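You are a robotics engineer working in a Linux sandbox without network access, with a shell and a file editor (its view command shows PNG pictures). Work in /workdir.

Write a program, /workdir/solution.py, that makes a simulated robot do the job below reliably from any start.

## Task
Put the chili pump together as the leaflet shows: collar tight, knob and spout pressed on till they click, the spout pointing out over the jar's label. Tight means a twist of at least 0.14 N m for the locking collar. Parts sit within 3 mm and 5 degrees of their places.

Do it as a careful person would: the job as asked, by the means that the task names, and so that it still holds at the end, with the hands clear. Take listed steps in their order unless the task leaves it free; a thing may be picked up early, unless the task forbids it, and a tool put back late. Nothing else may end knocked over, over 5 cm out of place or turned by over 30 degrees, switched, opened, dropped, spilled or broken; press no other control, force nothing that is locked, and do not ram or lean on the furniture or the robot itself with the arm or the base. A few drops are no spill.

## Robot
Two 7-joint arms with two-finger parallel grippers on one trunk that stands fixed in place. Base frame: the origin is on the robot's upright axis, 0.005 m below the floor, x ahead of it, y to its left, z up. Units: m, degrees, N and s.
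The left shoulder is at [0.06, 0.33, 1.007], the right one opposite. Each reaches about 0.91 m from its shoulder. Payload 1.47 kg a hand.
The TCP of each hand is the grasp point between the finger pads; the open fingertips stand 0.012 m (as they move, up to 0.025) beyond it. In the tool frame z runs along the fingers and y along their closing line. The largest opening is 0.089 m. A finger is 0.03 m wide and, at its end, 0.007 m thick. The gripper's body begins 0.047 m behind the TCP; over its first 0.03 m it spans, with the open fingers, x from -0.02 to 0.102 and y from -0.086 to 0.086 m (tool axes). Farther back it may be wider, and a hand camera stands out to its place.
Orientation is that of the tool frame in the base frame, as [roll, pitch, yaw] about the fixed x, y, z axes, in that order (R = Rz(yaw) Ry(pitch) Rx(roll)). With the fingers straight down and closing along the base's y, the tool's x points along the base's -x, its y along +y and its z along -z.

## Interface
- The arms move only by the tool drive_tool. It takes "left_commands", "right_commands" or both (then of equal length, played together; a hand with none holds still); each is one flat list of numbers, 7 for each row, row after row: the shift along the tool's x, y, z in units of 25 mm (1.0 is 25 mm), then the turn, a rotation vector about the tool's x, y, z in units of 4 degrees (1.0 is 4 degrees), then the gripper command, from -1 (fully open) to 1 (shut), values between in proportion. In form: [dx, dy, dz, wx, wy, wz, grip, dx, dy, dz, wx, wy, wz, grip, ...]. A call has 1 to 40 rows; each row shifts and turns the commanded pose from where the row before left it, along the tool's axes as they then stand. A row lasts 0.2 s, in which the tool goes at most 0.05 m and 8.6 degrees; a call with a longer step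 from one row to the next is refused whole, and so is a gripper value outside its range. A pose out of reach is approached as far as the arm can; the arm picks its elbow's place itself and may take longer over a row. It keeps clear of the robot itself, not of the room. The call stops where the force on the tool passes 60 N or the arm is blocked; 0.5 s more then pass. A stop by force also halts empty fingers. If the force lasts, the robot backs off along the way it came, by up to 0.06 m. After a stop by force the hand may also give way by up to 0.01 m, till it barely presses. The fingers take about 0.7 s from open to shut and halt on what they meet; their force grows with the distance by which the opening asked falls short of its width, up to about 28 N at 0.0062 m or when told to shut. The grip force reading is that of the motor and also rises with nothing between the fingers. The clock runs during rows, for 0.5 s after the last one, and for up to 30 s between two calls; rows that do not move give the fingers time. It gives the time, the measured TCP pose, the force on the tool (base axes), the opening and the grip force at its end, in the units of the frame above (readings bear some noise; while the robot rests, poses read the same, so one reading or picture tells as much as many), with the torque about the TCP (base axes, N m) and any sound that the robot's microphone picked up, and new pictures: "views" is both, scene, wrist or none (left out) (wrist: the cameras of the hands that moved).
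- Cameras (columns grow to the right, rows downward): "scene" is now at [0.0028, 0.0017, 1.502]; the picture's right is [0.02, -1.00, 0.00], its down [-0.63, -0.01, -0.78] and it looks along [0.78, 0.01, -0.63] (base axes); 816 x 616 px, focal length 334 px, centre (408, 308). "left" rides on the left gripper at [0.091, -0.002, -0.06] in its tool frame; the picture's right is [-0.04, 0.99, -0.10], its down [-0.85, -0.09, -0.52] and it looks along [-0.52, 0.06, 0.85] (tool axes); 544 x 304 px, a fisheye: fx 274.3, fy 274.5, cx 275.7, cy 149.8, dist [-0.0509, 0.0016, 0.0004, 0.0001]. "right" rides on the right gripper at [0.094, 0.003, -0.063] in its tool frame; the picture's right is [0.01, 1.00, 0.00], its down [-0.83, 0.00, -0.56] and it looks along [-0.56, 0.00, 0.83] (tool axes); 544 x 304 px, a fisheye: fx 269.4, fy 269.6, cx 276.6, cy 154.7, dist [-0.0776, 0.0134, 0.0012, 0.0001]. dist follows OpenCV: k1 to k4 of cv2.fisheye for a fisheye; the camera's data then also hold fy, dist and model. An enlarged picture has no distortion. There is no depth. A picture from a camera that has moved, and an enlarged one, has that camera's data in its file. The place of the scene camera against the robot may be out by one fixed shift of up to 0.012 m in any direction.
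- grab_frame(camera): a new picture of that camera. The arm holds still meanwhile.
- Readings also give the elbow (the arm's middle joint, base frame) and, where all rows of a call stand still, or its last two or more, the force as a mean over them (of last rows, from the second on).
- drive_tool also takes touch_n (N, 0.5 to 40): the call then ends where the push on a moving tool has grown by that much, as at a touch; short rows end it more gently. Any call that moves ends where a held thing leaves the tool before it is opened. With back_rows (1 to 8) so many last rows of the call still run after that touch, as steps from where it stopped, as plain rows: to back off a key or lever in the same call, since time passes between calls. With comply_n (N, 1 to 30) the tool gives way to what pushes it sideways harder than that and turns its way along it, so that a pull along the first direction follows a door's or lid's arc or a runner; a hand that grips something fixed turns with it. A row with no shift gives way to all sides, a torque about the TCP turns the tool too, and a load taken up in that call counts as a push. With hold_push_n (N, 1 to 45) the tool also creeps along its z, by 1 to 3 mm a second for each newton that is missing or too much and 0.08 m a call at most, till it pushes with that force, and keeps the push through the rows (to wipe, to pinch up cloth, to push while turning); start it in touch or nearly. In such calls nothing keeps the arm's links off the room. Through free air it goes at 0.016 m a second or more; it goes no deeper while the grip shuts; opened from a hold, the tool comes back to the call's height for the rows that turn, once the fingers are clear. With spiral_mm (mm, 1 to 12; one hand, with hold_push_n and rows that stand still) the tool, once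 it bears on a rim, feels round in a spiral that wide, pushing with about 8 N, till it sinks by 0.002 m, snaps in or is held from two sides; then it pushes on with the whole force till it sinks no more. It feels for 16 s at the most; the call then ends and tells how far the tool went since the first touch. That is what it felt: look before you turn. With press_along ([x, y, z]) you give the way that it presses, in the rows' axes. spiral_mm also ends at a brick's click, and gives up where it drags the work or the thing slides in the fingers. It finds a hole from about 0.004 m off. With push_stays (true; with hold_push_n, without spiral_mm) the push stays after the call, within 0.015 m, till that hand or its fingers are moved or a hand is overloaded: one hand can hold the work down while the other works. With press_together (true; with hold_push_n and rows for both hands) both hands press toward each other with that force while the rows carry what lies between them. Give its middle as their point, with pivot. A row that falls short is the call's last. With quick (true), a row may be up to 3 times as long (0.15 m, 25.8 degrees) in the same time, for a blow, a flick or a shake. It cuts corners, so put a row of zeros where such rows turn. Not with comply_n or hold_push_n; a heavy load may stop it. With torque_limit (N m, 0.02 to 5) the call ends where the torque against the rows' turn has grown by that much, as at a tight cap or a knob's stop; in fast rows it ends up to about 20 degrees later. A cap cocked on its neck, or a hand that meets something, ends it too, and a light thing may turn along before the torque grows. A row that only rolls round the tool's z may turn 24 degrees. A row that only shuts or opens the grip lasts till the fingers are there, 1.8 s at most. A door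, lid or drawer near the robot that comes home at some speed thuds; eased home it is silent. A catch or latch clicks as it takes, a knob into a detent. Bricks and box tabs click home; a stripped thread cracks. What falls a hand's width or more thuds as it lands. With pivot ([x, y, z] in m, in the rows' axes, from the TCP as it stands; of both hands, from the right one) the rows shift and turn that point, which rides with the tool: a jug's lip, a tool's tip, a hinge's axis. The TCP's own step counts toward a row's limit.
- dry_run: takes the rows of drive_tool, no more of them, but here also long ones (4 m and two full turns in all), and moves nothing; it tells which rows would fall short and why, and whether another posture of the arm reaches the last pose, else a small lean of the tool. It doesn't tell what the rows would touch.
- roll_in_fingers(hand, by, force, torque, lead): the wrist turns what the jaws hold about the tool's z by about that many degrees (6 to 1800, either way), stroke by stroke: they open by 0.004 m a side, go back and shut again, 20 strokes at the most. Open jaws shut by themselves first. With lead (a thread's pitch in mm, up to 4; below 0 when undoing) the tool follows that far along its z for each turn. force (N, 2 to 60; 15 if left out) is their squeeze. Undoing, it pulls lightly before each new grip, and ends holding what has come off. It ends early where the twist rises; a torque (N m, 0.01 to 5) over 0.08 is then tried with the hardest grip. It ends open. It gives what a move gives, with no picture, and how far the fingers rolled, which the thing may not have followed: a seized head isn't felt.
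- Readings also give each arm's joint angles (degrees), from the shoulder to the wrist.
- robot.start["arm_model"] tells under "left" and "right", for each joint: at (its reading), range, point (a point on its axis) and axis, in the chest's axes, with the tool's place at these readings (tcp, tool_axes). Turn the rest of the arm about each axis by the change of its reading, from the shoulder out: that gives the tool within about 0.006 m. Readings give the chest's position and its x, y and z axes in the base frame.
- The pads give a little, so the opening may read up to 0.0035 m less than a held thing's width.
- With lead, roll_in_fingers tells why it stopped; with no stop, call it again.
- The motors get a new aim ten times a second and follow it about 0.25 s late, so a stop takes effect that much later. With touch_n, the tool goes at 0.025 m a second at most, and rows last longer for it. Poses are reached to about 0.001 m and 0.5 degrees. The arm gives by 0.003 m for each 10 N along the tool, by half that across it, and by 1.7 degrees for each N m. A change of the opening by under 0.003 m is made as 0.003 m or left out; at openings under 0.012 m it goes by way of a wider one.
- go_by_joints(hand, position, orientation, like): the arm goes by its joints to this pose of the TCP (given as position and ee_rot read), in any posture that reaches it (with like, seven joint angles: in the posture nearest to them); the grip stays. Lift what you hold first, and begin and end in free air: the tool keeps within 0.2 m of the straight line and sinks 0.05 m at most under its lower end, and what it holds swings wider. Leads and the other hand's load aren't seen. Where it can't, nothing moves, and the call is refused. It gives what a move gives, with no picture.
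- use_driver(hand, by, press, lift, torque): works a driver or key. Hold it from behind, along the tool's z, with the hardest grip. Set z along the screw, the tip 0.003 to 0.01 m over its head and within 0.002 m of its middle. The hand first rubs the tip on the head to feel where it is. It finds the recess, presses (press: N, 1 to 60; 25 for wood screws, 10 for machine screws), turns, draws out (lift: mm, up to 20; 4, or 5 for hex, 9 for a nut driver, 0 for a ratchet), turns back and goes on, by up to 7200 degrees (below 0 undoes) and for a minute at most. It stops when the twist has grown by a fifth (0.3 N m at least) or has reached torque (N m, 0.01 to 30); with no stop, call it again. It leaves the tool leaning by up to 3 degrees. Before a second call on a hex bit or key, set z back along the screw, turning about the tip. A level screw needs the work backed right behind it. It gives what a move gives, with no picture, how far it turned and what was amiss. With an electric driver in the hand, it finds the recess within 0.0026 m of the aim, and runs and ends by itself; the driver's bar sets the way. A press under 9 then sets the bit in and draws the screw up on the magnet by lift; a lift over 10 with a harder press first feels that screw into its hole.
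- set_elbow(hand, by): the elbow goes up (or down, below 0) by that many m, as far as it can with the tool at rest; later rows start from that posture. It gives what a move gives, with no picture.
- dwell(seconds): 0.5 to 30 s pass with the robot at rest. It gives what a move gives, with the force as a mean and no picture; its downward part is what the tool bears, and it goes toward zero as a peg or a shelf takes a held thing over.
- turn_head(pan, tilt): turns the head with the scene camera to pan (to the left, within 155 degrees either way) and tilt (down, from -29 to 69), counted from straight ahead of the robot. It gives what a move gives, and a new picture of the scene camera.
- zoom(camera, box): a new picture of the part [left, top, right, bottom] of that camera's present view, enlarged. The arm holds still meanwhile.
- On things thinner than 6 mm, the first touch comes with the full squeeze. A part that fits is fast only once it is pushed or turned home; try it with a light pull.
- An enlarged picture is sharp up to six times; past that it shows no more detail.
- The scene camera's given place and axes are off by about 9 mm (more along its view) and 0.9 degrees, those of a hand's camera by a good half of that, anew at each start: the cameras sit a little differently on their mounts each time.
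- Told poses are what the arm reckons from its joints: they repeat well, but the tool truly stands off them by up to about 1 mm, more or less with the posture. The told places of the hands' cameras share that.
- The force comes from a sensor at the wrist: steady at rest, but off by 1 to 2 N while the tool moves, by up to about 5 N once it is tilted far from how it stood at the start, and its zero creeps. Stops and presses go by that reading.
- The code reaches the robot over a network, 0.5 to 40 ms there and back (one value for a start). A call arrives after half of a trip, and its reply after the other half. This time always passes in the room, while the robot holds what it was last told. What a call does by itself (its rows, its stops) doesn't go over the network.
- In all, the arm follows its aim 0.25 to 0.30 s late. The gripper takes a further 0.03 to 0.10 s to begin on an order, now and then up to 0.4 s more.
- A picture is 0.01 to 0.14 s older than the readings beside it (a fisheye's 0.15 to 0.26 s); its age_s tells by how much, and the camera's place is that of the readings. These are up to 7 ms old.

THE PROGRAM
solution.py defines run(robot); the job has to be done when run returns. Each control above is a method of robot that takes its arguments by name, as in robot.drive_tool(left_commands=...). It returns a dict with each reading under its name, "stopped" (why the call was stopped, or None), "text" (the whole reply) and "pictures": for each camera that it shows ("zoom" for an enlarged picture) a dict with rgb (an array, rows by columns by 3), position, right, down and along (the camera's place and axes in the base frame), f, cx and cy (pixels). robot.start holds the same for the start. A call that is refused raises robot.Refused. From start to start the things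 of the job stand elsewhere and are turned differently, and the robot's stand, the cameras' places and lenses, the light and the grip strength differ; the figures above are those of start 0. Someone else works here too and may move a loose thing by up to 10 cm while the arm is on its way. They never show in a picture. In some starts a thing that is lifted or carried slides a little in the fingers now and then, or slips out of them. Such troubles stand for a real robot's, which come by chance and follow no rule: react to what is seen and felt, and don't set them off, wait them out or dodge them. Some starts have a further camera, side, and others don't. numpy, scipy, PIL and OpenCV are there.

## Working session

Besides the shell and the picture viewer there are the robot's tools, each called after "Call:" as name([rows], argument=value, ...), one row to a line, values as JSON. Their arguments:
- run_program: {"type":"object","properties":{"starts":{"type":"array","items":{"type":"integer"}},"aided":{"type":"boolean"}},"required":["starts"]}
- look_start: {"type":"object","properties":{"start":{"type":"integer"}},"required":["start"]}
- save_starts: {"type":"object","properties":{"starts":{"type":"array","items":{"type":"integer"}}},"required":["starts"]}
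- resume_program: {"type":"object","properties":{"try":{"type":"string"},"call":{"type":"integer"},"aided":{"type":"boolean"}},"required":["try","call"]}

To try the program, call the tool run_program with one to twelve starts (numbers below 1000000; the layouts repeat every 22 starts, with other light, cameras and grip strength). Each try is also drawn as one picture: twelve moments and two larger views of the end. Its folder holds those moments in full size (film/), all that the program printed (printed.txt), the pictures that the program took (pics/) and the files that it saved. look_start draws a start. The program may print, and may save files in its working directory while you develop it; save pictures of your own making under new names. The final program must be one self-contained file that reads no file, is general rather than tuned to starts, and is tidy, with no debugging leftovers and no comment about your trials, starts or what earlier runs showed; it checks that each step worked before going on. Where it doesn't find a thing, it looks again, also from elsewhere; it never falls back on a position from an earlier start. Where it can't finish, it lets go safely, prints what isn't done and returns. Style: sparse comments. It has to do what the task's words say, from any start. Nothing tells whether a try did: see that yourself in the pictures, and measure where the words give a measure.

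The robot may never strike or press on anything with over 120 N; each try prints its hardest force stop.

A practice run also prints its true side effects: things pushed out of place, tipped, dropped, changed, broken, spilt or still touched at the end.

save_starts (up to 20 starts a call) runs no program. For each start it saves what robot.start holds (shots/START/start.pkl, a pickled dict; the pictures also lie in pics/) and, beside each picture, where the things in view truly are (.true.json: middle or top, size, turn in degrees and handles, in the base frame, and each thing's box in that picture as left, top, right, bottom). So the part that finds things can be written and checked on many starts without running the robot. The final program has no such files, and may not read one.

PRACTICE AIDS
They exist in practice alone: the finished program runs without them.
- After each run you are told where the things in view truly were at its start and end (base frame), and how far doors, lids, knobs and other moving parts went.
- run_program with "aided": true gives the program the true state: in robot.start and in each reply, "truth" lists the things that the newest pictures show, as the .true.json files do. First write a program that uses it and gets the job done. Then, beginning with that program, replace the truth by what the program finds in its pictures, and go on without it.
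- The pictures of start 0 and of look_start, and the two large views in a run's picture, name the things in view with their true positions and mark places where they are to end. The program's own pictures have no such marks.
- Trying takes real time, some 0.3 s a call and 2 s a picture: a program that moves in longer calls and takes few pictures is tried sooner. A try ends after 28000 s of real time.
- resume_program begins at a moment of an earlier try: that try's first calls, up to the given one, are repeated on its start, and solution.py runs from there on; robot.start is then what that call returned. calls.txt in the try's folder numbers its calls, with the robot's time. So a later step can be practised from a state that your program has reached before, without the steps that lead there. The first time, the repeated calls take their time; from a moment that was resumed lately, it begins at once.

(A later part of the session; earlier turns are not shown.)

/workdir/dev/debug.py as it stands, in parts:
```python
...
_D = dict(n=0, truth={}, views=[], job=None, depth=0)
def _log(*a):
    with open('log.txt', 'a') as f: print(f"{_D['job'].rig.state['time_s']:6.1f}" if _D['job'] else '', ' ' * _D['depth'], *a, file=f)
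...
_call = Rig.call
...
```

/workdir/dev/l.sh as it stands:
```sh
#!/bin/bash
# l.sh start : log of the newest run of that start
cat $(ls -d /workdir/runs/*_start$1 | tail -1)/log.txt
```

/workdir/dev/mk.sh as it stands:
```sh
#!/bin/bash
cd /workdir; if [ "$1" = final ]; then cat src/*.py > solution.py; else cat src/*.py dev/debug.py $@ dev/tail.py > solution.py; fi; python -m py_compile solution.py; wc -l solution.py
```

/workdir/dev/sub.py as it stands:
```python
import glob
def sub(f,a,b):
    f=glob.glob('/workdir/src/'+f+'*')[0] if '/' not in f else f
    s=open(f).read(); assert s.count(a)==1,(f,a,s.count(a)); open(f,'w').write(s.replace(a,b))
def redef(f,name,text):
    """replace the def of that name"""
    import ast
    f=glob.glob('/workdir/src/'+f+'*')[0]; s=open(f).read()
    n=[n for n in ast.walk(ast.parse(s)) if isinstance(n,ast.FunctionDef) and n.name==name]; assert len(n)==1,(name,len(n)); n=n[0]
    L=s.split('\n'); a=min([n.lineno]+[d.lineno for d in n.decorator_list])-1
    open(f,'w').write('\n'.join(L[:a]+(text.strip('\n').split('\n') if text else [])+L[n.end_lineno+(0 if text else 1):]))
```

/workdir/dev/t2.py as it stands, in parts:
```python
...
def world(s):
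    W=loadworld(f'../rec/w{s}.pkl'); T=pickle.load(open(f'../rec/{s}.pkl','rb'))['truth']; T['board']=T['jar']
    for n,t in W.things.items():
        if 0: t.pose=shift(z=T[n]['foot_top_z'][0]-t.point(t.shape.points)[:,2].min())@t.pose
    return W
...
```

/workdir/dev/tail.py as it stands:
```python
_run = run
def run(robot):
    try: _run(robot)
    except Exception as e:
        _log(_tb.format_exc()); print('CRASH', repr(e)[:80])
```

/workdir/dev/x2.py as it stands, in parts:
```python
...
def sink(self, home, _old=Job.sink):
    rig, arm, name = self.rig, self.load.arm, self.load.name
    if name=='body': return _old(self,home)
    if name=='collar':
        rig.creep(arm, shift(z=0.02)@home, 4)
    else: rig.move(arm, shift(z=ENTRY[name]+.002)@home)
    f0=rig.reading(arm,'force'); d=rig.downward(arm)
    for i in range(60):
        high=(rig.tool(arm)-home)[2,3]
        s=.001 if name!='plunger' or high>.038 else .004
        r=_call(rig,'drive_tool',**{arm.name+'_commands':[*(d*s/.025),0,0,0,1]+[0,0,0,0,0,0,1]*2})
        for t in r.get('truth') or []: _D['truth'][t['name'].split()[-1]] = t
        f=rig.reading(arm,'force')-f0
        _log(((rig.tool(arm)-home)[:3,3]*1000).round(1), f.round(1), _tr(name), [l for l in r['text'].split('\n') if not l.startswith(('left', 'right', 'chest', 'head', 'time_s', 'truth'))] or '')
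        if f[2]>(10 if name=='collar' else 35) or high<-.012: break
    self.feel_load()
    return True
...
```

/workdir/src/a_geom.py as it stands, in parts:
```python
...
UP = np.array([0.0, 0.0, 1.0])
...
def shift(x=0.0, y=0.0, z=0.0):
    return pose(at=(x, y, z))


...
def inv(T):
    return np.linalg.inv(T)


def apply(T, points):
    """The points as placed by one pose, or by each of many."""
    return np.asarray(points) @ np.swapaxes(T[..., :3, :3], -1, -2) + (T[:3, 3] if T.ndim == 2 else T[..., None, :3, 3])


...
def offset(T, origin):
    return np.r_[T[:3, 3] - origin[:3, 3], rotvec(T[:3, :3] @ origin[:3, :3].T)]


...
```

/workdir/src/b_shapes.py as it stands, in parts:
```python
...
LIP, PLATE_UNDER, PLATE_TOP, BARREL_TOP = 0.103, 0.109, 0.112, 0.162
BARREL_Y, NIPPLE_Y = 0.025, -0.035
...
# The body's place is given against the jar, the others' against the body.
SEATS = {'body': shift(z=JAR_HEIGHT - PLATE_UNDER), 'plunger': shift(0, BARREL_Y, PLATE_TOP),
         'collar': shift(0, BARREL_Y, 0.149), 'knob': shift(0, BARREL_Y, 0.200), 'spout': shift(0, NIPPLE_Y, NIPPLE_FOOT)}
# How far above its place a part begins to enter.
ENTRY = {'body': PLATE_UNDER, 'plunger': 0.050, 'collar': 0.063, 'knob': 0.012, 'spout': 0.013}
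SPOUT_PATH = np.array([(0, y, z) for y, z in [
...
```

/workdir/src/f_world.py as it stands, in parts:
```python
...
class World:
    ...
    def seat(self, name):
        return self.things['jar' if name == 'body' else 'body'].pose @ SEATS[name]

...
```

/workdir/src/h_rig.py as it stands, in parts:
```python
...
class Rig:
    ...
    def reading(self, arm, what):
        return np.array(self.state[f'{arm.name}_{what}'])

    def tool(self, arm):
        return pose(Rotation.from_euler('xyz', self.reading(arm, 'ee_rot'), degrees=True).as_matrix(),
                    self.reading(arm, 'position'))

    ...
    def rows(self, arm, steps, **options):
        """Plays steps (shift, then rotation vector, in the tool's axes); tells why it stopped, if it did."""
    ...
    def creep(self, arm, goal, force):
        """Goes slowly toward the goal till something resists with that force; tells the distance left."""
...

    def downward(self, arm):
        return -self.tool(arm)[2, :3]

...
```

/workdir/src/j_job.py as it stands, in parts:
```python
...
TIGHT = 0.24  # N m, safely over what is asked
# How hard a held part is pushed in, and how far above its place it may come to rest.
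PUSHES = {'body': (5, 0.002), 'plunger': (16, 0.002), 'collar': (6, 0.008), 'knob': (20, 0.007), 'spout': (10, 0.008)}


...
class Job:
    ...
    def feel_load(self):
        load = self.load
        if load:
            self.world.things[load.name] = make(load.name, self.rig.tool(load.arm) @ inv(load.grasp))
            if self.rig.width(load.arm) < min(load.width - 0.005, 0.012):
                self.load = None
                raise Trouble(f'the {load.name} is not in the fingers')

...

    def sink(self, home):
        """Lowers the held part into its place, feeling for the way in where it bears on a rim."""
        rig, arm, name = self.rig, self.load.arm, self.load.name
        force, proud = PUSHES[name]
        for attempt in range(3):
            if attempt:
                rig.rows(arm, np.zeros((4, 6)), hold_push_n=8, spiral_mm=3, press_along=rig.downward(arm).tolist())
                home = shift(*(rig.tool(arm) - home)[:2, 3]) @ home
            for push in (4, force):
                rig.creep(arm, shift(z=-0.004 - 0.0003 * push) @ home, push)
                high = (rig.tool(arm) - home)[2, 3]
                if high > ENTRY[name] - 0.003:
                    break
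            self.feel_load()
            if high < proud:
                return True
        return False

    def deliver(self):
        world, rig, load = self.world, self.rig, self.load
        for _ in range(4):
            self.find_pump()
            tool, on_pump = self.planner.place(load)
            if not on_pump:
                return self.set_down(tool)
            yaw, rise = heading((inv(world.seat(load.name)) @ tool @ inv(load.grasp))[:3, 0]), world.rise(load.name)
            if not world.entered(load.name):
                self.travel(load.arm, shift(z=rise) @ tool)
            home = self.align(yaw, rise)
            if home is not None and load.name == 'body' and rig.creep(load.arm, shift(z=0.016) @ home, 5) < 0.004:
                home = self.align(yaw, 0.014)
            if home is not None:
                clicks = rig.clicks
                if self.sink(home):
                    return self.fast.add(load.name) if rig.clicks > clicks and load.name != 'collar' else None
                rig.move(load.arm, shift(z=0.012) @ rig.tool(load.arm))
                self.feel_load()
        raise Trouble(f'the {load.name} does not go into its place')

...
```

```bash
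cd /workdir; dev/l.sh 21 | cut -c1-200 | awk '/advance -> ..body/{f=1} f' | grep -v 'place\|best_guess\|travel\|pick w' | sed -n 1,110p
```

```text
 119.6  advance -> ('body', False, array([ 0.0004,  0.0007,  0.0933, -0.0806])) 5.0s
 119.6  advance body
 119.6   check -> jar 0.94 [0.6405 0.2174 0.7394] lean 0.0@104 x@158.4 err [ 0.5  2.4 -2.3] true yaw 158.0 tilt 0 d017 0.2s
 119.6   check -> body 0.86 [0.6399 0.2156 0.7575] lean 0.0@99 x@158.3 err [-0.1  0.6 -0.5] true yaw 158.0 tilt 0 d018 0.2s
 119.6  advance -> ('body', True, array([ 0.0006,  0.0007,  0.1981, -0.1254])) 0.7s
 119.6  advance plunger
 119.6   check -> body 0.87 [0.6398 0.2157 0.7573] lean 0.0@107 x@158.3 err [-0.2  0.7 -0.7] true yaw 158.0 tilt 0 d019 0.3s
 119.6   check -> plunger 0.76 [ 0.6709 -0.0683  0.752 ] lean 0.0@105 x@0.0 err [0.9 0.7 0.8] true yaw -78.0 tilt 0 d020 0.1s
 119.6   pick -> ('left', np.float64(0.24), '[ 0.6659 -0.0654  0.8499] lean 170.0@-30 x@-30.0', '[0.6248 0.1932 0.9672] lean 170.0@-7 x@-6.7') 0.9s
 123.2   . l 2  [0.6304, 0.191, 0.9717] [-179.3, 0.1, -23.4] F [-0.2, 0.1, -0.1] Mz -0.01 w 0.0197
 128.1    . l 22  [0.6564, -0.0597, 0.9092] [179.9, -9.9, -29.8] F [0.0, 0.2, 0.1] Mz -0.01 w 0.0197
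 128.1   check -> plunger 0.84 [ 0.6707 -0.0687  0.7519] lean 0.0@8 x@0.0 err [0.7 0.3 0.7] true yaw -78.0 tilt 0 d021 0.1s
 129.7   . l 4  [0.6613, -0.0629, 0.8842] [-179.8, -10.3, -30.3] F [-0.1, 0.3, 0.2] Mz -0.02 w 0.0197
 132.8   . l 13 {'touch_n': 5} [0.6652, -0.0656, 0.8496] [179.9, -9.9, -29.8] F [-0.1, 0.2, 0.1] Mz -0.01 w 0.0197
 134.2   . l 2  [0.6652, -0.0656, 0.8496] [179.9, -9.8, -29.8] F [0.1, 0.4, 0.1] Mz -0.02 w 0.0079
 135.9   . l 6  [0.6652, -0.0659, 0.8848] [179.9, -9.9, -29.8] F [0.0, 0.0, -0.3] Mz -0.01 w 0.0079
 135.9   look_at_load -> 0.64 [ 0.6704 -0.0689  0.7863] lean 0.4@43 x@0.2 err [0.7 0.3 0.1] true yaw -78.0 tilt 0 d022 0.2s
 135.9   check -> body 0.81 [0.6406 0.2151 0.7577] lean 0.0@110 x@158.2 err [ 0.6  0.1 -0.3] true yaw 158.0 tilt 0 d023 0.2s
 144.6    . l 38  [0.6263, 0.1943, 1.0338] [-179.8, -9.9, -22.0] F [-0.2, 0.2, -0.4] Mz -0.01 w 0.0079
 144.6   align 
 145.9    . l 2  [0.625, 0.1934, 1.0331] [-179.3, -9.7, -21.5] F [-0.1, 0.2, -0.4] Mz -0.03 w 0.0079
 145.9   align -> [0.6252 0.1939 0.9671] lean 170.2@-18 x@-21.8 d024 0.3s
 147.2   . l 3  [0.6256, 0.1937, 1.0192] [-179.5, -10.0, -22.1] F [-0.3, -0.1, 0.0] Mz -0.01 w 0.0079
 148.3   [ 0.2  0.3 50.5] [ 0.   0.4 -0.1] plunger [0.631, 0.192, 0.969] y-70.0 t1 
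 149.5   [ 0.2  0.2 49.4] [ 0.4  0.1 -0.1] plunger [0.631, 0.192, 0.968] y-70.0 t1 
 150.6   [ 0.2  0.2 49.5] [0.1 0.2 0. ] plunger [0.631, 0.192, 0.968] y-70.0 t1 
 151.8   [ 0.2 -0.  48.9] [0.  0.2 2.5] plunger [0.631, 0.192, 0.967] y-70.0 t1 
 152.9   [ 0.2 -0.1 48.9] [-0.5  0.9  4.2] plunger [0.631, 0.192, 0.967] y-70.0 t1 
 154.1   [ 0.2 -0.1 48.9] [-1.2  0.9  5.6] plunger [0.631, 0.192, 0.967] y-70.0 t1 
 155.2   [ 0.3 -0.2 48.9] [-0.9  1.2  7.1] plunger [0.631, 0.192, 0.967] y-70.0 t1 
 156.4   [ 0.4 -0.1 48.9] [-1.3  0.2  8.3] plunger [0.632, 0.192, 0.967] y-71.0 t1 
 157.6   [ 0.5 -0.  49. ] [-0.7  1.   9.5] plunger [0.631, 0.192, 0.967] y-71.0 t1 
 158.7   [ 0.6 -0.  49. ] [-2.4  0.5 11.5] plunger [0.632, 0.192, 0.967] y-71.0 t1 
 159.9   [ 0.6 -0.1 49. ] [-3.   1.2 12.6] plunger [0.632, 0.192, 0.967] y-71.0 t1 
 161.0   [ 0.4 -0.  49. ] [-1.8  0.8 13.8] plunger [0.631, 0.192, 0.967] y-71.0 t1 
 162.2   [ 0.5 -0.2 48.9] [-3.9  1.1 15.5] plunger [0.632, 0.191, 0.967] y-71.0 t1 
 163.3   [ 0.7 -0.4 48.9] [-4.4  1.8 17.3] plunger [0.632, 0.191, 0.967] y-71.0 t1 
 164.5   [ 0.5 -0.4 48.9] [-3.1  1.4 18.1] plunger [0.632, 0.191, 0.967] y-71.0 t1 
 165.6   [ 0.7 -0.6 46.2] [-3.   1.3 16.1] plunger [0.632, 0.191, 0.965] y-71.0 t1 
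 166.8   [ 0.7 -0.6 46.2] [-2.5  1.6 16.7] plunger [0.632, 0.191, 0.965] y-71.0 t1 
 167.9   [ 0.7 -0.6 46.1] [-2.9  1.7 18.3] plunger [0.632, 0.191, 0.965] y-71.0 t1 
 169.1   [ 0.7 -0.7 46.1] [-3.1  1.8 19.6] plunger [0.632, 0.191, 0.965] y-71.0 t1 
 170.2   [ 0.8 -0.5 46.1] [-3.4  1.5 21.1] plunger [0.632, 0.191, 0.965] y-71.0 t1 
 171.4   [ 1.  -0.9 45.9] [-3.8  2.2 22.4] plunger [0.632, 0.191, 0.965] y-71.0 t1 
 172.5   [ 1.2 -0.8 45.7] [-4.4  1.7 23.5] plunger [0.632, 0.191, 0.964] y-71.0 t1 
 173.7   [ 1.1 -1.  45.4] [-3.6  1.7 24.8] plunger [0.632, 0.191, 0.964] y-71.0 t1 
 174.9   [ 1.1 -1.  45.1] [-3.4  2.  26.3] plunger [0.632, 0.191, 0.964] y-71.0 t1 
 176.0   [ 1.2 -1.1 45. ] [-3.3  1.9 26.7] plunger [0.632, 0.191, 0.964] y-71.0 t1 
 177.2   [ 1.2 -1.2 44.6] [-3.7  2.2 28.2] plunger [0.632, 0.191, 0.963] y-71.0 t1 
 178.3   [ 1.3 -1.4 44.2] [-3.9  2.2 29.1] plunger [0.632, 0.191, 0.963] y-71.0 t1 
 179.5   [ 1.8 -1.8 43.2] [-4.   2.  29.6] plunger [0.633, 0.19, 0.962] y-71.0 t1 
 180.6   [ 1.8 -1.8 43.2] [-4.   2.  29.5] plunger [0.633, 0.19, 0.962] y-71.0 t1 
 181.8   [ 1.9 -1.9 41.2] [-4.   2.  29.6] plunger [0.633, 0.19, 0.96] y-71.0 t2 
 182.9   [ 1.8 -1.7 41. ] [-4.4  1.7 29.8] plunger [0.633, 0.19, 0.96] y-71.0 t2 
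 184.1   [ 1.6 -1.6 39.8] [-3.4  1.  29.3] plunger [0.633, 0.19, 0.959] y-71.0 t1 
 185.2   [ 2.  -1.5 38.4] [-2.9  1.3 29.1] plunger [0.633, 0.19, 0.957] y-71.0 t1 
 186.4   [ 2.2 -1.5 37.8] [-3.2  1.6 29.4] plunger [0.633, 0.19, 0.957] y-71.0 t2 
 187.6   [ 2.1 -1.3 34.1] [-2.4  1.1 29.6] plunger [0.633, 0.191, 0.953] y-71.0 t2 
 188.7   [ 2.2 -1.4 29.4] [-2.8  1.2 29.5] plunger [0.633, 0.191, 0.948] y-71.0 t2 
 189.8   [ 2.6 -1.7 25.7] [-3.   1.  28.8] plunger [0.633, 0.19, 0.944] y-71.0 t2 
 191.0   [ 2.7 -1.5 22.2] [-3.1  1.1 29.6] plunger [0.633, 0.191, 0.941] y-71.0 t2 
 192.2   [ 3.  -1.5 18.4] [-3.   1.1 29.6] plunger [0.633, 0.191, 0.937] y-71.0 t2 
 193.3   [ 3.  -1.6 13.3] [-3.   1.4 29.5] plunger [0.633, 0.19, 0.932] y-71.0 t2 
 194.5   [ 2.8 -1.8  9.5] [-2.   1.3 29.1] plunger [0.633, 0.19, 0.928] y-71.0 t2 
 195.6   [ 2.8 -1.7  8.5] [-4.1  2.3 33.5] plunger [0.633, 0.19, 0.927] y-71.0 t2 
 196.8   [ 3.6 -1.8  8.2] [-5.8  2.9 38.7] plunger [0.634, 0.19, 0.927] y-71.0 t2 
 198.8   . l 2  [0.6292, 0.1921, 0.9753] [-179.1, -11.8, -22.1] F [-0.1, 0.5, 0.2] Mz -0.02 w 0.0197
 200.6   . l 6  [0.615, 0.1982, 1.0078] [-179.3, -9.9, -22.1] F [-0.3, 0.4, 0.1] Mz -0.01 w 0.0197
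 200.6  advance -> ('plunger', False, array([0.0072, 0.0085, 2.0123, 0.    ])) 2.4s
 200.6  advance plunger
 200.6   check -> body 0.90 [0.6429 0.2153 0.7574] lean 0.0@89 x@158.6 err [-0.1  1.3 -0.6] true yaw 158.0 tilt 0 d025 0.3s
 200.6   check -> plunger 0.85 [0.6341 0.1915 0.8775] lean 2.2@-42 x@8.0 err [0.5 0.3 0.2] true yaw -71.0 tilt 2 d026 0.2s
 200.6   press 
 202.8    . l 2  [0.615, 0.1982, 1.0076] [-179.3, -9.9, -22.1] F [0.0, 0.2, 0.1] Mz -0.01 w 0.0
 204.1     . l 4  [0.6338, 0.1929, 1.0273] [179.7, -0.3, -22.1] F [-0.1, 0.0, 0.0] Mz -0.01 w 0.0
 204.1    check -> plunger 0.86 [0.6355 0.1903 0.8783] lean 0.0@133 x@8.0 err [0.5 0.3 1.1] true yaw -71.0 tilt 2 d027 0.2s
 205.5    . l 3  [0.635, 0.1898, 1.0078] [-179.9, 0.3, -22.1] F [-0.3, 0.1, -0.2] Mz -0.01 w 0.0
 207.1    . l 7 {'touch_n': 4} [0.6357, 0.1895, 1.0011] [-179.9, 0.1, -22.0] F [-0.2, 0.3, 0.7] Mz -0.01 w 0.0 stopped in row 6 (left hand): TOUCH
 208.2    . l 4 {'touch_n': 4} [0.6356, 0.1898, 1.001] [-179.9, 0.1, -22.0] F [-0.6, 0.7, 0.7] Mz -0.01 w 0.0 stopped in row 3 (left hand): TOUCH
 210.0    . l 6 {'hold_push_n': 20} [0.6367, 0.1886, 1.0007] [-179.7, -0.9, -21.9] F [-4.3, 2.1, 19.9] Mz -0.01 w 0.0
 211.9    . l 7  [0.6359, 0.1896, 1.0266] [-180.0, -0.3, -21.9] F [0.1, 0.1, 0.3] Mz 0.0 w 0.0
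 211.9  advance -> ('plunger', False, array([0.002 , 0.009 , 0.2372, 0.    ])) 0.9s
 211.9  advance plunger
 211.9   check -> body 0.87 [0.6418 0.2148 0.7559] lean 0.0@133 x@158.7 err [-1.2  0.8 -2.1] true yaw 159.0 tilt 0 d028 0.2s
 211.9   check -> plunger 0.84 [0.6345 0.1912 0.8783] lean 2.0@-46 x@8.0 err [ 0.8 -0.1  1. ] true yaw -71.0 tilt 2 d029 0.2s
 211.9   press 
 213.7    . l 2  [0.636, 0.1895, 1.0266] [180.0, -0.4, -21.9] F [0.1, 0.5, 0.1] Mz -0.01 w 0.0
 214.6     . l 2  [0.6338, 0.1916, 1.0271] [179.8, 0.1, -21.9] F [-0.3, 0.2, -0.1] Mz 0.0 w 0.0
 214.6    check -> plunger 0.85 [0.6345 0.1917 0.8782] lean 2.0@-47 x@8.0 err [0.8 0.4 1. ] true yaw -71.0 tilt 2 d030 0.2s
 216.0    . l 3  [0.6345, 0.1922, 1.0083] [179.8, 0.1, -21.9] F [-0.1, 0.3, -0.3] Mz 0.0 w 0.0
 217.6    . l 7 {'touch_n': 4} [0.6352, 0.1915, 1.0011] [-179.7, 0.3, -21.9] F [-0.6, 0.2, 0.8] Mz 0.0 w 0.0 stopped in row 6 (left hand): TOUCH
 218.7    . l 4 {'touch_n': 4} [0.6347, 0.1915, 1.0011] [-179.6, 0.1, -21.9] F [-0.1, 0.3, 0.4] Mz 0.0 w 0.0 stopped in row 3 (left hand): TOUCH
 220.5    . l 6 {'hold_push_n': 20} [0.6356, 0.191, 1.0009] [-180.0, -0.9, -22.3] F [-4.0, 2.1, 20.0] Mz 0.02 w 0.0
 222.4    . l 7  [0.6351, 0.1918, 1.0271] [-179.8, -0.2, -22.3] F [-0.1, 0.2, -0.2] Mz -0.01 w 0.0
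 222.4  advance -> ('plunger', False, array([0.0008, 0.009 , 1.8712, 0.    ])) 0.9s
 222.4  advance plunger
 222.4   check -> body 0.88 [0.6421 0.2146 0.7565] lean 0.0@120 x@158.7 err [-0.9  0.6 -1.5] true yaw 159.0 tilt 0 d031 0.2s
 222.4   check -> plunger 0.85 [0.6347 0.1912 0.8784] lean 2.0@-46 x@8.0 err [ 0.9 -0.1  1.1] true yaw -71.0 tilt 2 d032 0.2s
 222.4   press 
 224.1    . l 2  [0.6351, 0.1919, 1.0272] [-179.8, -0.2, -22.3] F [0.0, 0.0, -0.4] Mz -0.01 w 0.0
 225.1     . l 2  [0.6341, 0.1912, 1.0264] [180.0, 0.3, -21.8] F [0.0, 0.1, 0.0] Mz 0.0 w 0.0
 225.1    check -> plunger 0.84 [0.6346 0.1909 0.878 ] lean 2.0@-46 x@8.0 err [ 0.8 -0.3  0.7] true yaw -71.0 tilt 2 d033 0.2s
 226.5    . l 3  [0.6345, 0.191, 1.008] [-179.8, -0.2, -21.8] F [-0.2, 0.2, 0.1] Mz 0.01 w 0.0
 228.1    . l 7 {'touch_n': 4} [0.6345, 0.1907, 1.0007] [179.7, -0.3, -22.4] F [-0.4, 0.1, 0.5] Mz 0.0 w 0.0 stopped in row 5 (left hand): TOUCH
 229.1    . l 4 {'touch_n': 4} [0.6347, 0.1912, 1.0007] [179.8, -0.3, -22.2] F [-0.1, 0.9, 0.4] Mz 0.0 w 0.0 stopped in row 3 (left hand): TOUCH
 230.9    . l 6 {'hold_push_n': 20} [0.6355, 0.1902, 1.0007] [-179.9, -0.7, -22.1] F [-3.4, 2.0, 19.9] Mz -0.02 w 0.0
 232.8    . l 7  [0.6349, 0.1911, 1.0261] [179.9, -0.1, -22.1] F [0.0, 0.3, -0.1] Mz -0.01 w 0.0
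 232.8  advance -> ('plunger', False, array([0.001 , 0.0086, 1.8879, 0.    ])) 0.9s
 241.4   . l 40  [0.3405, 0.3292, 1.149] [178.5, 14.7, 135.5] F [0.3, 0.1, -0.1] Mz -0.01 w 0.0
 242.2   . l 1  [0.3405, 0.3291, 1.1489] [178.5, 14.7, 135.5] F [-0.1, 0.2, 0.0] Mz 0.0 w 0.0
```

```bash
cd /workdir/dev; cat > x3.py <<'EOF'

def _tr(n):
    t=_D['truth'].get(n); return t and f"{n} {t['centre']} y{t['yaw']} t{t['tilt']}"
def sink(self, home, _old=Job.sink):
    rig, arm, name = self.rig, self.load.arm, self.load.name
    if name=='body': return _old(self,home)
    rig.creep(arm, home, 4)
    f0=rig.reading(arm,'force')
    def go(w,push,tag):
        T=rig.tool(arm); part=T@inv(self.load.grasp); piv=apply(inv(T),apply(part,UP*.005))
        r=_call(rig,'drive_tool',**{arm.name+'_commands':[0,0,0,*(T[:3,:3].T@w/4/3),1]*3+[0,0,0,0,0,0,1]*2},pivot=piv.tolist(),hold_push_n=push,press_along=rig.downward(arm).tolist())
        for t in r.get('truth') or []: _D['truth'][t['name'].split()[-1]] = t
        part=rig.tool(arm)@inv(self.load.grasp); seat=home@inv(self.load.grasp)
        _log(tag,push,((part-seat)[:3,3]*1000).round(1),'lean',np.degrees(part[:2,2]).round(1),'F',(rig.reading(arm,'force')-f0).round(1),'M',rig.reading(arm,'torque'), _tr(name), r['stopped'] or '')
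        return (part-seat)[2,3]
    for push in (8,14):
      for w in [(0,0,0),(1,0,0),(-1,1,0),(-1,-1,0),(1,-1,0),(0,1,0),(0,0,12),(0,0,-12)]:
        if go(np.array(w),push,w)<.001: break
    raise SystemError
Job.sink=sink
EOF
./mk.sh dev/x3.py
```

```text
1946 solution.py
```

Call:
run_program(starts=[21,8,3], aided=true)

```text
start 21: the program ran to its end; ended at 176 s after 181 calls; force stops 0; side effects: chili plunger is still touched; picture: runs/024_start21/film.png
truly, at the start (base frame, m): pump jar middle [0.64, 0.215, 0.804], turned 158.0 degrees; pump body middle [0.632, 0.038, 0.832], turned -133.0 degrees; pump plunger middle [0.67, -0.069, 0.801], turned -78.0 degrees; locking collar middle [0.57, -0.038, 0.761], turned 44.0 degrees; plunger knob middle [0.692, -0.13, 0.763], turned 62.0 degrees; pump spout middle [0.614, -0.248, 0.75], turned 115.0 degrees
truly, at the end (base frame, m): pump jar middle [0.641, 0.215, 0.804], turned 159.0 degrees; pump body middle [0.642, 0.215, 0.839], turned 159.0 degrees; pump plunger middle [0.633, 0.191, 0.963], turned -74.0 degrees; locking collar middle [0.57, -0.038, 0.761], turned 44.0 degrees; plunger knob middle [0.692, -0.13, 0.763], turned 62.0 degrees; pump spout middle [0.614, -0.248, 0.75], turned 115.0 degrees; pump parts board middle [0.627, -0.045, 0.758], turned -95.0 degrees; pump leaflet middle [0.921, 0.407, 0.874], turned -111.0 degrees
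CRASH SystemError()

start 8: the program ran to its end; ended at 160 s after 179 calls; force stops 0; side effects: chili plunger is still touched; picture: runs/024_start8/film.png
truly, at the start (base frame, m): pump jar middle [0.527, 0.41, 0.807], turned -163.0 degrees; pump body middle [0.571, 0.248, 0.836], turned -74.0 degrees; pump plunger middle [0.646, 0.158, 0.805], turned -151.0 degrees; locking collar middle [0.722, 0.125, 0.759], turned 45.0 degrees; plunger knob middle [0.626, 0.104, 0.766], turned -1.0 degrees; pump spout middle [0.694, 0.029, 0.753], turned 97.0 degrees; pump parts board middle [0.597, 0.166, 0.762], turned -76.0 degrees
truly, at the end (base frame, m): pump jar middle [0.527, 0.41, 0.807], turned -163.0 degrees; pump body middle [0.527, 0.41, 0.843], turned -163.0 degrees; pump plunger middle [0.535, 0.386, 0.924], turned -131.0 degrees; locking collar middle [0.722, 0.125, 0.759], turned 45.0 degrees; plunger knob middle [0.626, 0.104, 0.766], turned -1.0 degrees; pump spout middle [0.694, 0.029, 0.753], turned 97.0 degrees; pump parts board middle [0.597, 0.166, 0.762], turned -76.0 degrees; pump leaflet middle [0.753, 0.601, 0.877], turned -93.0 degrees
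CRASH SystemError()

start 3: the program ran to its end; ended at 186 s after 189 calls; force stops 0; side effects: chili plunger is still touched; picture: runs/024_start3/film.png
truly, at the start (base frame, m): pump jar middle [0.618, 0.017, 0.803], turned 100.0 degrees; pump body middle [0.59, -0.163, 0.831], turned 68.0 degrees; pump plunger middle [0.618, -0.277, 0.8], turned -96.0 degrees; locking collar middle [0.512, -0.245, 0.76], turned -152.0 degrees; plunger knob middle [0.482, -0.298, 0.762], turned -166.0 degrees; pump spout middle [0.594, -0.413, 0.753], turned -118.0 degrees; pump parts board middle [0.581, -0.245, 0.758], turned -108.0 degrees
truly, at the end (base frame, m): pump jar middle [0.618, 0.017, 0.803], turned 100.0 degrees; pump body middle [0.618, 0.017, 0.838], turned 100.0 degrees; pump plunger middle [0.594, 0.013, 0.92], turned -73.0 degrees; locking collar middle [0.512, -0.245, 0.76], turned -152.0 degrees; plunger knob middle [0.482, -0.298, 0.762], turned -166.0 degrees; pump spout middle [0.594, -0.413, 0.753], turned -118.0 degrees; pump leaflet middle [0.9, 0.074, 0.873], turned -121.0 degrees; pump parts board middle [0.581, -0.244, 0.758], turned -108.0 degrees
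CRASH SystemError()
```

```bash
cd /workdir; for s in 21 8 3; do dev/l.sh $s | cut -c1-200 | grep ' lean \[\|TROUB\|advance ->'; done
```

```text
 120.5  advance -> ('body', False, array([0.0004, 0.0012, 0.1205, 0.3455])) 5.1s
 120.5  advance -> ('body', True, array([0.0001, 0.0007, 0.2427, 0.3067])) 0.8s
 152.8   (0, 0, 0) 8 [ 0.5 -0.5 49.3] lean [ 0.2 -0.4] F [-1.8 -0.1  7.4] M [0.01 0.09 0.  ] plunger [0.632, 0.192, 0.967] y-73.0 t1 
 154.3   (1, 0, 0) 8 [ 0.6 -0.5 49.3] lean [ 0.  -1.4] F [-1.9  0.3  7.3] M [ 0.02  0.1  -0.02] plunger [0.632, 0.191, 0.967] y-73.0 t2 
 155.9   (-1, 1, 0) 8 [ 0.6 -0.2 49. ] lean [ 1.1 -0.4] F [-2.   0.2  7.4] M [ 0.02  0.17 -0.01] plunger [0.633, 0.192, 0.967] y-73.0 t1 
 157.4   (-1, -1, 0) 8 [ 0.7 -0.4 48.8] lean [0.4 0.6] F [-1.6  0.6  7.4] M [ 0.04  0.13 -0.01] plunger [0.632, 0.192, 0.967] y-73.0 t0 
 159.0   (1, -1, 0) 8 [ 0.6 -0.5 48.7] lean [-0.9 -0.5] F [-1.5  0.1  7. ] M [0.01 0.05 0.01] plunger [0.631, 0.191, 0.967] y-73.0 t1 
 160.5   (0, 1, 0) 8 [ 0.9 -0.4 48.3] lean [ 0.2 -0.7] F [-1.9  0.2  7.6] M [0.02 0.14 0.  ] plunger [0.632, 0.191, 0.966] y-73.0 t1 
 162.1   (0, 0, 12) 8 [ 0.7 -1.4 47.6] lean [ 0.3 -0.5] F [-1.4  0.2  6.5] M [-0.06  0.08 -0.13] plunger [0.632, 0.191, 0.965] y-61.0 t1 
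 163.6   (0, 0, -12) 8 [ 0.9 -0.8 46.8] lean [ 0.3 -0.2] F [-1.2  0.1  7. ] M [-0.06  0.14  0.12] plunger [0.632, 0.192, 0.965] y-73.0 t1 
 165.2   (0, 0, 0) 14 [ 1.1 -0.8 46.8] lean [ 0.2 -0.3] F [-3.3  0.8 13.1] M [0.   0.22 0.07] plunger [0.632, 0.191, 0.965] y-73.0 t1 
 166.7   (1, 0, 0) 14 [ 1.2 -0.7 46.6] lean [ 0.  -1.4] F [-2.9  1.  12.9] M [0.   0.12 0.  ] plunger [0.632, 0.19, 0.965] y-73.0 t2 
 168.3   (-1, 1, 0) 14 [ 1.3 -0.7 46.3] lean [ 1.1 -0.6] F [-3.1  1.1 12.9] M [-0.02  0.14 -0.02] plunger [0.633, 0.191, 0.964] y-73.0 t1 
 169.8   (-1, -1, 0) 14 [ 1.6 -1.  45.8] lean [0.  0.7] F [-3.9  0.6 13. ] M [-0.05  0.2  -0.03] plunger [0.633, 0.192, 0.964] y-73.0 t0 
 171.4   (1, -1, 0) 14 [ 1.6 -1.  45.7] lean [-0.9 -0.4] F [-3.6  1.3 14.6] M [-0.03  0.18  0.  ] plunger [0.632, 0.191, 0.964] y-73.0 t1 
 172.9   (0, 1, 0) 14 [ 1.7 -0.9 45.7] lean [-0.2 -0.4] F [-3.2  1.1 14. ] M [ 0.05  0.17 -0.01] plunger [0.632, 0.191, 0.964] y-73.0 t1 
 174.5   (0, 0, 12) 14 [ 2.9 -1.6 45. ] lean [-0.2 -0.7] F [-1.2  0.6 13.1] M [ 0.01  0.04 -0.19] plunger [0.633, 0.19, 0.963] y-67.0 t1 
 176.1   (0, 0, -12) 14 [ 3.9 -1.6 44.3] lean [-0.6 -0.2] F [ 0.5 -1.2 12.4] M [-0.08 -0.11  0.14] plunger [0.633, 0.191, 0.963] y-74.0 t1 
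 104.6  advance -> ('body', False, array([0.0009, 0.0004, 0.5153, 0.2844])) 5.3s
 104.6  advance -> ('body', True, array([0.0003, 0.    , 0.1631, 0.0426])) 0.8s
 136.2   (0, 0, 0) 8 [ 0.2  0.1 46. ] lean [-0.1 -0. ] F [-2.2 -0.4  7.6] M [-0.05  0.13  0.  ] plunger [0.535, 0.386, 0.968] y-134.0 t1 
 137.8   (1, 0, 0) 8 [ 0.3  0.3 45.5] lean [-0.1 -1. ] F [-2.2 -0.5  8. ] M [-0.02  0.12  0.01] plunger [0.535, 0.385, 0.967] y-135.0 t1 
 139.4   (-1, 1, 0) 8 [ 0.6  0.1 45. ] lean [ 0.6 -0.2] F [-1.6 -0.6  8. ] M [ 0.01  0.06 -0.01] plunger [0.536, 0.386, 0.967] y-134.0 t2 
 140.9   (-1, -1, 0) 8 [ 0.9  0.  44.4] lean [-0.6  0.9] F [-0.6 -0.7  7.6] M [-0.02 -0.01  0.01] plunger [0.535, 0.387, 0.967] y-134.0 t2 
 142.5   (1, -1, 0) 8 [ 0.9  0.4 43.8] lean [-1.6 -0.2] F [-0.8 -0.4  7.2] M [-0.03 -0.02  0.01] plunger [0.534, 0.386, 0.966] y-134.0 t0 
 144.0   (0, 1, 0) 8 [ 0.8  0.2 43.5] lean [-0.5  0.1] F [-0.8 -0.8  7.6] M [-0.03  0.01  0.02] plunger [0.535, 0.386, 0.966] y-134.0 t1 
 145.6   (0, 0, 12) 8 [ 0.8  0.6 42. ] lean [-0.5 -0.2] F [-1. -1.  8.] M [-0.01  0.08 -0.02] plunger [0.535, 0.386, 0.964] y-129.0 t1 
 147.2   (0, 0, -12) 8 [ 0.5  0.4 40. ] lean [-0.4 -0.1] F [-1.  -1.2  8.1] M [-0.06  0.07  0.05] plunger [0.535, 0.386, 0.962] y-140.0 t1 
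 148.7   (0, 0, 0) 14 [ 0.9  0.2 34.5] lean [-0.4 -0.1] F [-1.8 -1.2  9.8] M [-0.06  0.11  0.01] plunger [0.535, 0.386, 0.957] y-140.0 t1 
 150.3   (1, 0, 0) 14 [ 1.3  0.3 27.8] lean [-0.7 -1.2] F [-0.4 -0.8  8.9] M [ 0.03 -0.03  0.01] plunger [0.535, 0.385, 0.95] y-141.0 t2 
 151.8   (-1, 1, 0) 14 [ 1.3  0.2 21.3] lean [ 0.3 -0.2] F [-1.1 -1.3  9.8] M [-0.03  0.03  0.01] plunger [0.536, 0.386, 0.944] y-141.0 t2 
 153.4   (-1, -1, 0) 14 [ 1.2 -0.  14.6] lean [-0.3  0.9] F [-1.1 -1.5  9.7] M [-0.07  0.07  0.  ] plunger [0.535, 0.387, 0.937] y-141.0 t2 
 154.9   (1, -1, 0) 14 [1.5 0.3 8.6] lean [-1.4  0.3] F [-0.6 -1.5  9.6] M [-0.06 -0.01  0.  ] plunger [0.534, 0.387, 0.931] y-141.0 t1 
 156.5   (0, 1, 0) 14 [1.1 0.3 7.5] lean [-0.9  0.2] F [-4.4 -2.1 13.9] M [-0.05  0.04  0.03] plunger [0.534, 0.386, 0.93] y-141.0 t1 
 158.1   (0, 0, 12) 14 [0.9 0.6 1.4] lean [-0.5 -0.1] F [-2.7 -1.1 11.6] M [-0.02  0.13 -0.01] plunger [0.535, 0.386, 0.924] y-131.0 t1 
 159.6   (0, 0, -12) 14 [2.  0.6 0.7] lean [-0.9 -0.2] F [-2.4 -1.3 14.1] M [-0.01  0.06  0.04] plunger [0.535, 0.386, 0.924] y-131.0 t1 
 124.9  advance -> ('body', False, array([0.0003, 0.0009, 0.2363, 0.0194])) 5.9s
 124.9  advance -> ('body', True, array([0.0006, 0.0008, 0.2632, 0.1877])) 0.8s
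 162.6   (0, 0, 0) 8 [ 0.3  0.2 31.8] lean [ 0.3 -0. ] F [-1.4 -1.3  5.8] M [ 0.07 -0.11  0.01] plunger [0.593, 0.013, 0.95] y-74.0 t0 
 164.2   (1, 0, 0) 8 [ 0.3  0.3 25. ] lean [ 0.4 -0.8] F [-1.6 -1.   6. ] M [ 0.05 -0.07  0.01] plunger [0.594, 0.012, 0.943] y-74.0 t1 
 165.7   (-1, 1, 0) 8 [ 0.3 -0.  19.4] lean [1.2 0.1] F [-1.4 -1.1  5.3] M [ 0.02 -0.08  0.  ] plunger [0.594, 0.013, 0.937] y-74.0 t1 
 167.2   (-1, -1, 0) 8 [ 0.2 -0.1 12. ] lean [0.5 1.1] F [-1.4 -0.8  5.9] M [ 0.01 -0.05  0.01] plunger [0.594, 0.013, 0.93] y-74.0 t1 
 168.8   (1, -1, 0) 8 [0.6 0.  7. ] lean [-0.9  0. ] F [-0.7  0.   5.4] M [ 0.11 -0.16  0.01] plunger [0.593, 0.013, 0.925] y-74.0 t1 
 170.3   (0, 1, 0) 8 [0.4 0.  1.4] lean [0.1 0.3] F [-1.3 -1.5  6.9] M [ 0.04 -0.08  0.  ] plunger [0.593, 0.013, 0.92] y-74.0 t0 
 171.9   (0, 0, 12) 8 [0.8 0.6 1.4] lean [-0.1 -0.1] F [-1.9 -0.9 10.5] M [ 0.04 -0.13 -0.05] plunger [0.593, 0.013, 0.92] y-64.0 t1 
 173.4   (0, 0, -12) 8 [1.  0.7 1.3] lean [-0.1  0.1] F [-1.7 -1.1 10.3] M [ 0.06 -0.12  0.04] plunger [0.593, 0.013, 0.92] y-74.0 t1 
 174.9   (0, 0, 0) 14 [1.1 0.9 1.3] lean [-0.2  0.1] F [-3.4 -2.2 16.4] M [-0.03  0.02  0.03] plunger [0.593, 0.013, 0.92] y-74.0 t1 
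 176.5   (1, 0, 0) 14 [1.9 1.5 1.5] lean [-0.3 -1.1] F [-4.  -1.3 15.9] M [-0.09 -0.06  0.  ] plunger [0.594, 0.012, 0.92] y-74.0 t1 
 178.0   (-1, 1, 0) 14 [1.4 1.3 1.4] lean [ 0.4 -0.1] F [-4.6 -2.9 16. ] M [ 0.02 -0.14  0.01] plunger [0.594, 0.013, 0.92] y-74.0 t1 
 179.6   (-1, -1, 0) 14 [1.9 0.5 1.3] lean [-0.3  0.8] F [-3.3 -3.6 16.1] M [ 0.08 -0.03  0.04] plunger [0.594, 0.014, 0.92] y-74.0 t1 
 181.1   (1, -1, 0) 14 [2.5 1.2 1.2] lean [-1.4 -0. ] F [-1.6 -2.4 15.5] M [ 0.1  -0.1   0.03] plunger [0.593, 0.013, 0.92] y-74.0 t0 
 182.7   (0, 1, 0) 14 [2.7 1.4 1.4] lean [-0.6 -0.1] F [-1.9 -1.9 15.8] M [ 0.05 -0.12  0.02] plunger [0.594, 0.013, 0.92] y-74.0 t1 
 184.2   (0, 0, 12) 14 [2.2 1.2 1. ] lean [-0.2 -0. ] F [-3.6 -2.3 15.9] M [ 0.02 -0.07 -0.05] plunger [0.594, 0.013, 0.92] y-69.0 t1 
 185.8   (0, 0, -12) 14 [2.6 1.7 0.8] lean [-0.6 -0.2] F [-1.9 -1.8 16. ] M [ 0.06 -0.16  0.07] plunger [0.594, 0.013, 0.92] y-73.0 t1 
```

```bash
cd /workdir/dev
cat > /tmp/e.py <<'EOF'
import sys; sys.path.insert(0,'/workdir/dev')
from sub import *
sub('b_',"'plunger': shift(0, BARREL_Y, PLATE_TOP)","'plunger': shift(0, BARREL_Y, 0.113)")
sub('b_',"'plunger': 0.050","'plunger': 0.050")
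sub('j_','''# How hard a held part is pushed in, and how far above its place it may come to rest.
PUSHES = {'body': (5, 0.002), 'plunger': (16, 0.002), 'collar': (6, 0.008), 'knob': (20, 0.007), 'spout': (10, 0.008)}
''','''# A part that comes to rest higher than this above its place bears on a rim.
CAUGHT = {'body': 0.0025, 'plunger': 0.0492, 'collar': 0.008, 'knob': 0.011, 'spout': 0.012}
PUSH_FITS = ('plunger', 'knob', 'spout')
''')
redef('j_','sink','''
    def sink(self, home):
        """Lowers the held part into its place, feeling for the way in where it bears on a rim."""
        rig, arm, name = self.rig, self.load.arm, self.load.name
        unloaded = rig.reading(arm, 'force')
        for attempt in range(3):
            if attempt:
                rig.rows(arm, np.zeros((4, 6)), hold_push_n=8, spiral_mm=3, press_along=rig.downward(arm).tolist())
                home = shift(*(rig.tool(arm) - home)[:2, 3]) @ home
            rig.creep(arm, shift(z=-0.006) @ home, 4)
            self.feel_load()
            if (rig.tool(arm) - home)[2, 3] < CAUGHT[name]:
                if name in PUSH_FITS:
                    self.bear(arm, name, home, unloaded)
                return True
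        return False

    def bear(self, arm, name, home, unloaded):
        """Pushes a part down, ever harder, till it is home. Side force is eased off, and a part that sticks is rocked."""
        rig, clicks, force, stalls = self.rig, self.rig.clicks, 14, 0
        while stalls < 3:
            tool = rig.tool(arm)
            high, side = (tool - home)[2, 3], (rig.reading(arm, 'force') - unloaded)[:2]
            if rig.clicks > clicks:
                self.fast.add(name)
            if name in self.fast or high < -0.006 or name == 'plunger' and high < 0.0008:
                break
            phases = np.linspace(0, 4 * np.pi, 11)
            rocking = np.c_[np.cos(phases), np.sin(phases), 0 * phases] * np.sin(phases / 4)[:, None]
            steps = np.c_[np.zeros((10, 3)), np.diff(rocking, axis=0) * np.radians(0.9 * stalls)]
            steps += np.r_[np.clip(0.0003 * side, -0.002, 0.002), 0, 0.7 * offset(home, tool)[3:]] / 10
            rig.rows(arm, steps @ np.kron(np.eye(2), tool[:3, :3]), hold_push_n=force, press_along=rig.downward(arm).tolist(),
                     pivot=apply(inv(home), self.world.seat(name)[:3, 3]).tolist())
            if (tool - rig.tool(arm))[2, 3] < 0.008:
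                stalls += force == 45 and (tool - rig.tool(arm))[2, 3] < 0.001
                force = min(force + 11, 45)
        rig.ease(arm, unloaded)
''')
sub('h_','''    def downward(self''','''    def ease(self, arm, unloaded):
        """Takes the push off a hand that bears on something."""
        self.rows(arm, np.zeros((6, 6)), hold_push_n=max(1, unloaded[2] + 1), press_along=self.downward(arm).tolist())

    def downward(self''')
sub('j_','''                clicks = rig.clicks
                if self.sink(home):
                    return self.fast.add(load.name) if rig.clicks > clicks and load.name != 'collar' else None
''','''                if self.sink(home):
                    return
''')
EOF
python /tmp/e.py
sed -i "s/if name=='body': return _old/if name in ('body','plunger','collar'): return _old/; s/else 35) or/else 45) or/" x2.py;  ./mk.sh dev/x2.py
```

```text
1976 solution.py
```

Call:
run_program(starts=[21], aided=true)

```text
start 21: the program ran to its end; ended at 615 s after 486 calls; force stops 1, the hardest at 60 N; side effects: chili spout is still touched; picture: runs/025_start21/film.png
truly, at the start (base frame, m): pump jar middle [0.64, 0.215, 0.804], turned 158.0 degrees; pump body middle [0.632, 0.038, 0.832], turned -133.0 degrees; pump plunger middle [0.67, -0.069, 0.801], turned -78.0 degrees; locking collar middle [0.57, -0.038, 0.761], turned 44.0 degrees; plunger knob middle [0.692, -0.13, 0.763], turned 62.0 degrees; pump spout middle [0.614, -0.248, 0.75], turned 115.0 degrees
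truly, at the end (base frame, m): pump jar middle [0.654, 0.21, 0.804], turned 158.0 degrees; pump body middle [0.654, 0.211, 0.839], turned 158.0 degrees; pump plunger middle [0.645, 0.188, 0.92], turned -75.0 degrees; locking collar middle [0.645, 0.188, 0.916], turned 83.0 degrees; plunger knob middle [0.645, 0.188, 0.97], turned 40.0 degrees; pump spout middle [0.614, -0.248, 0.784], turned 115.0 degrees; pump parts board middle [0.627, -0.045, 0.758], turned -95.0 degrees
Stopped: there is no clear way.
Not done: spout.
```

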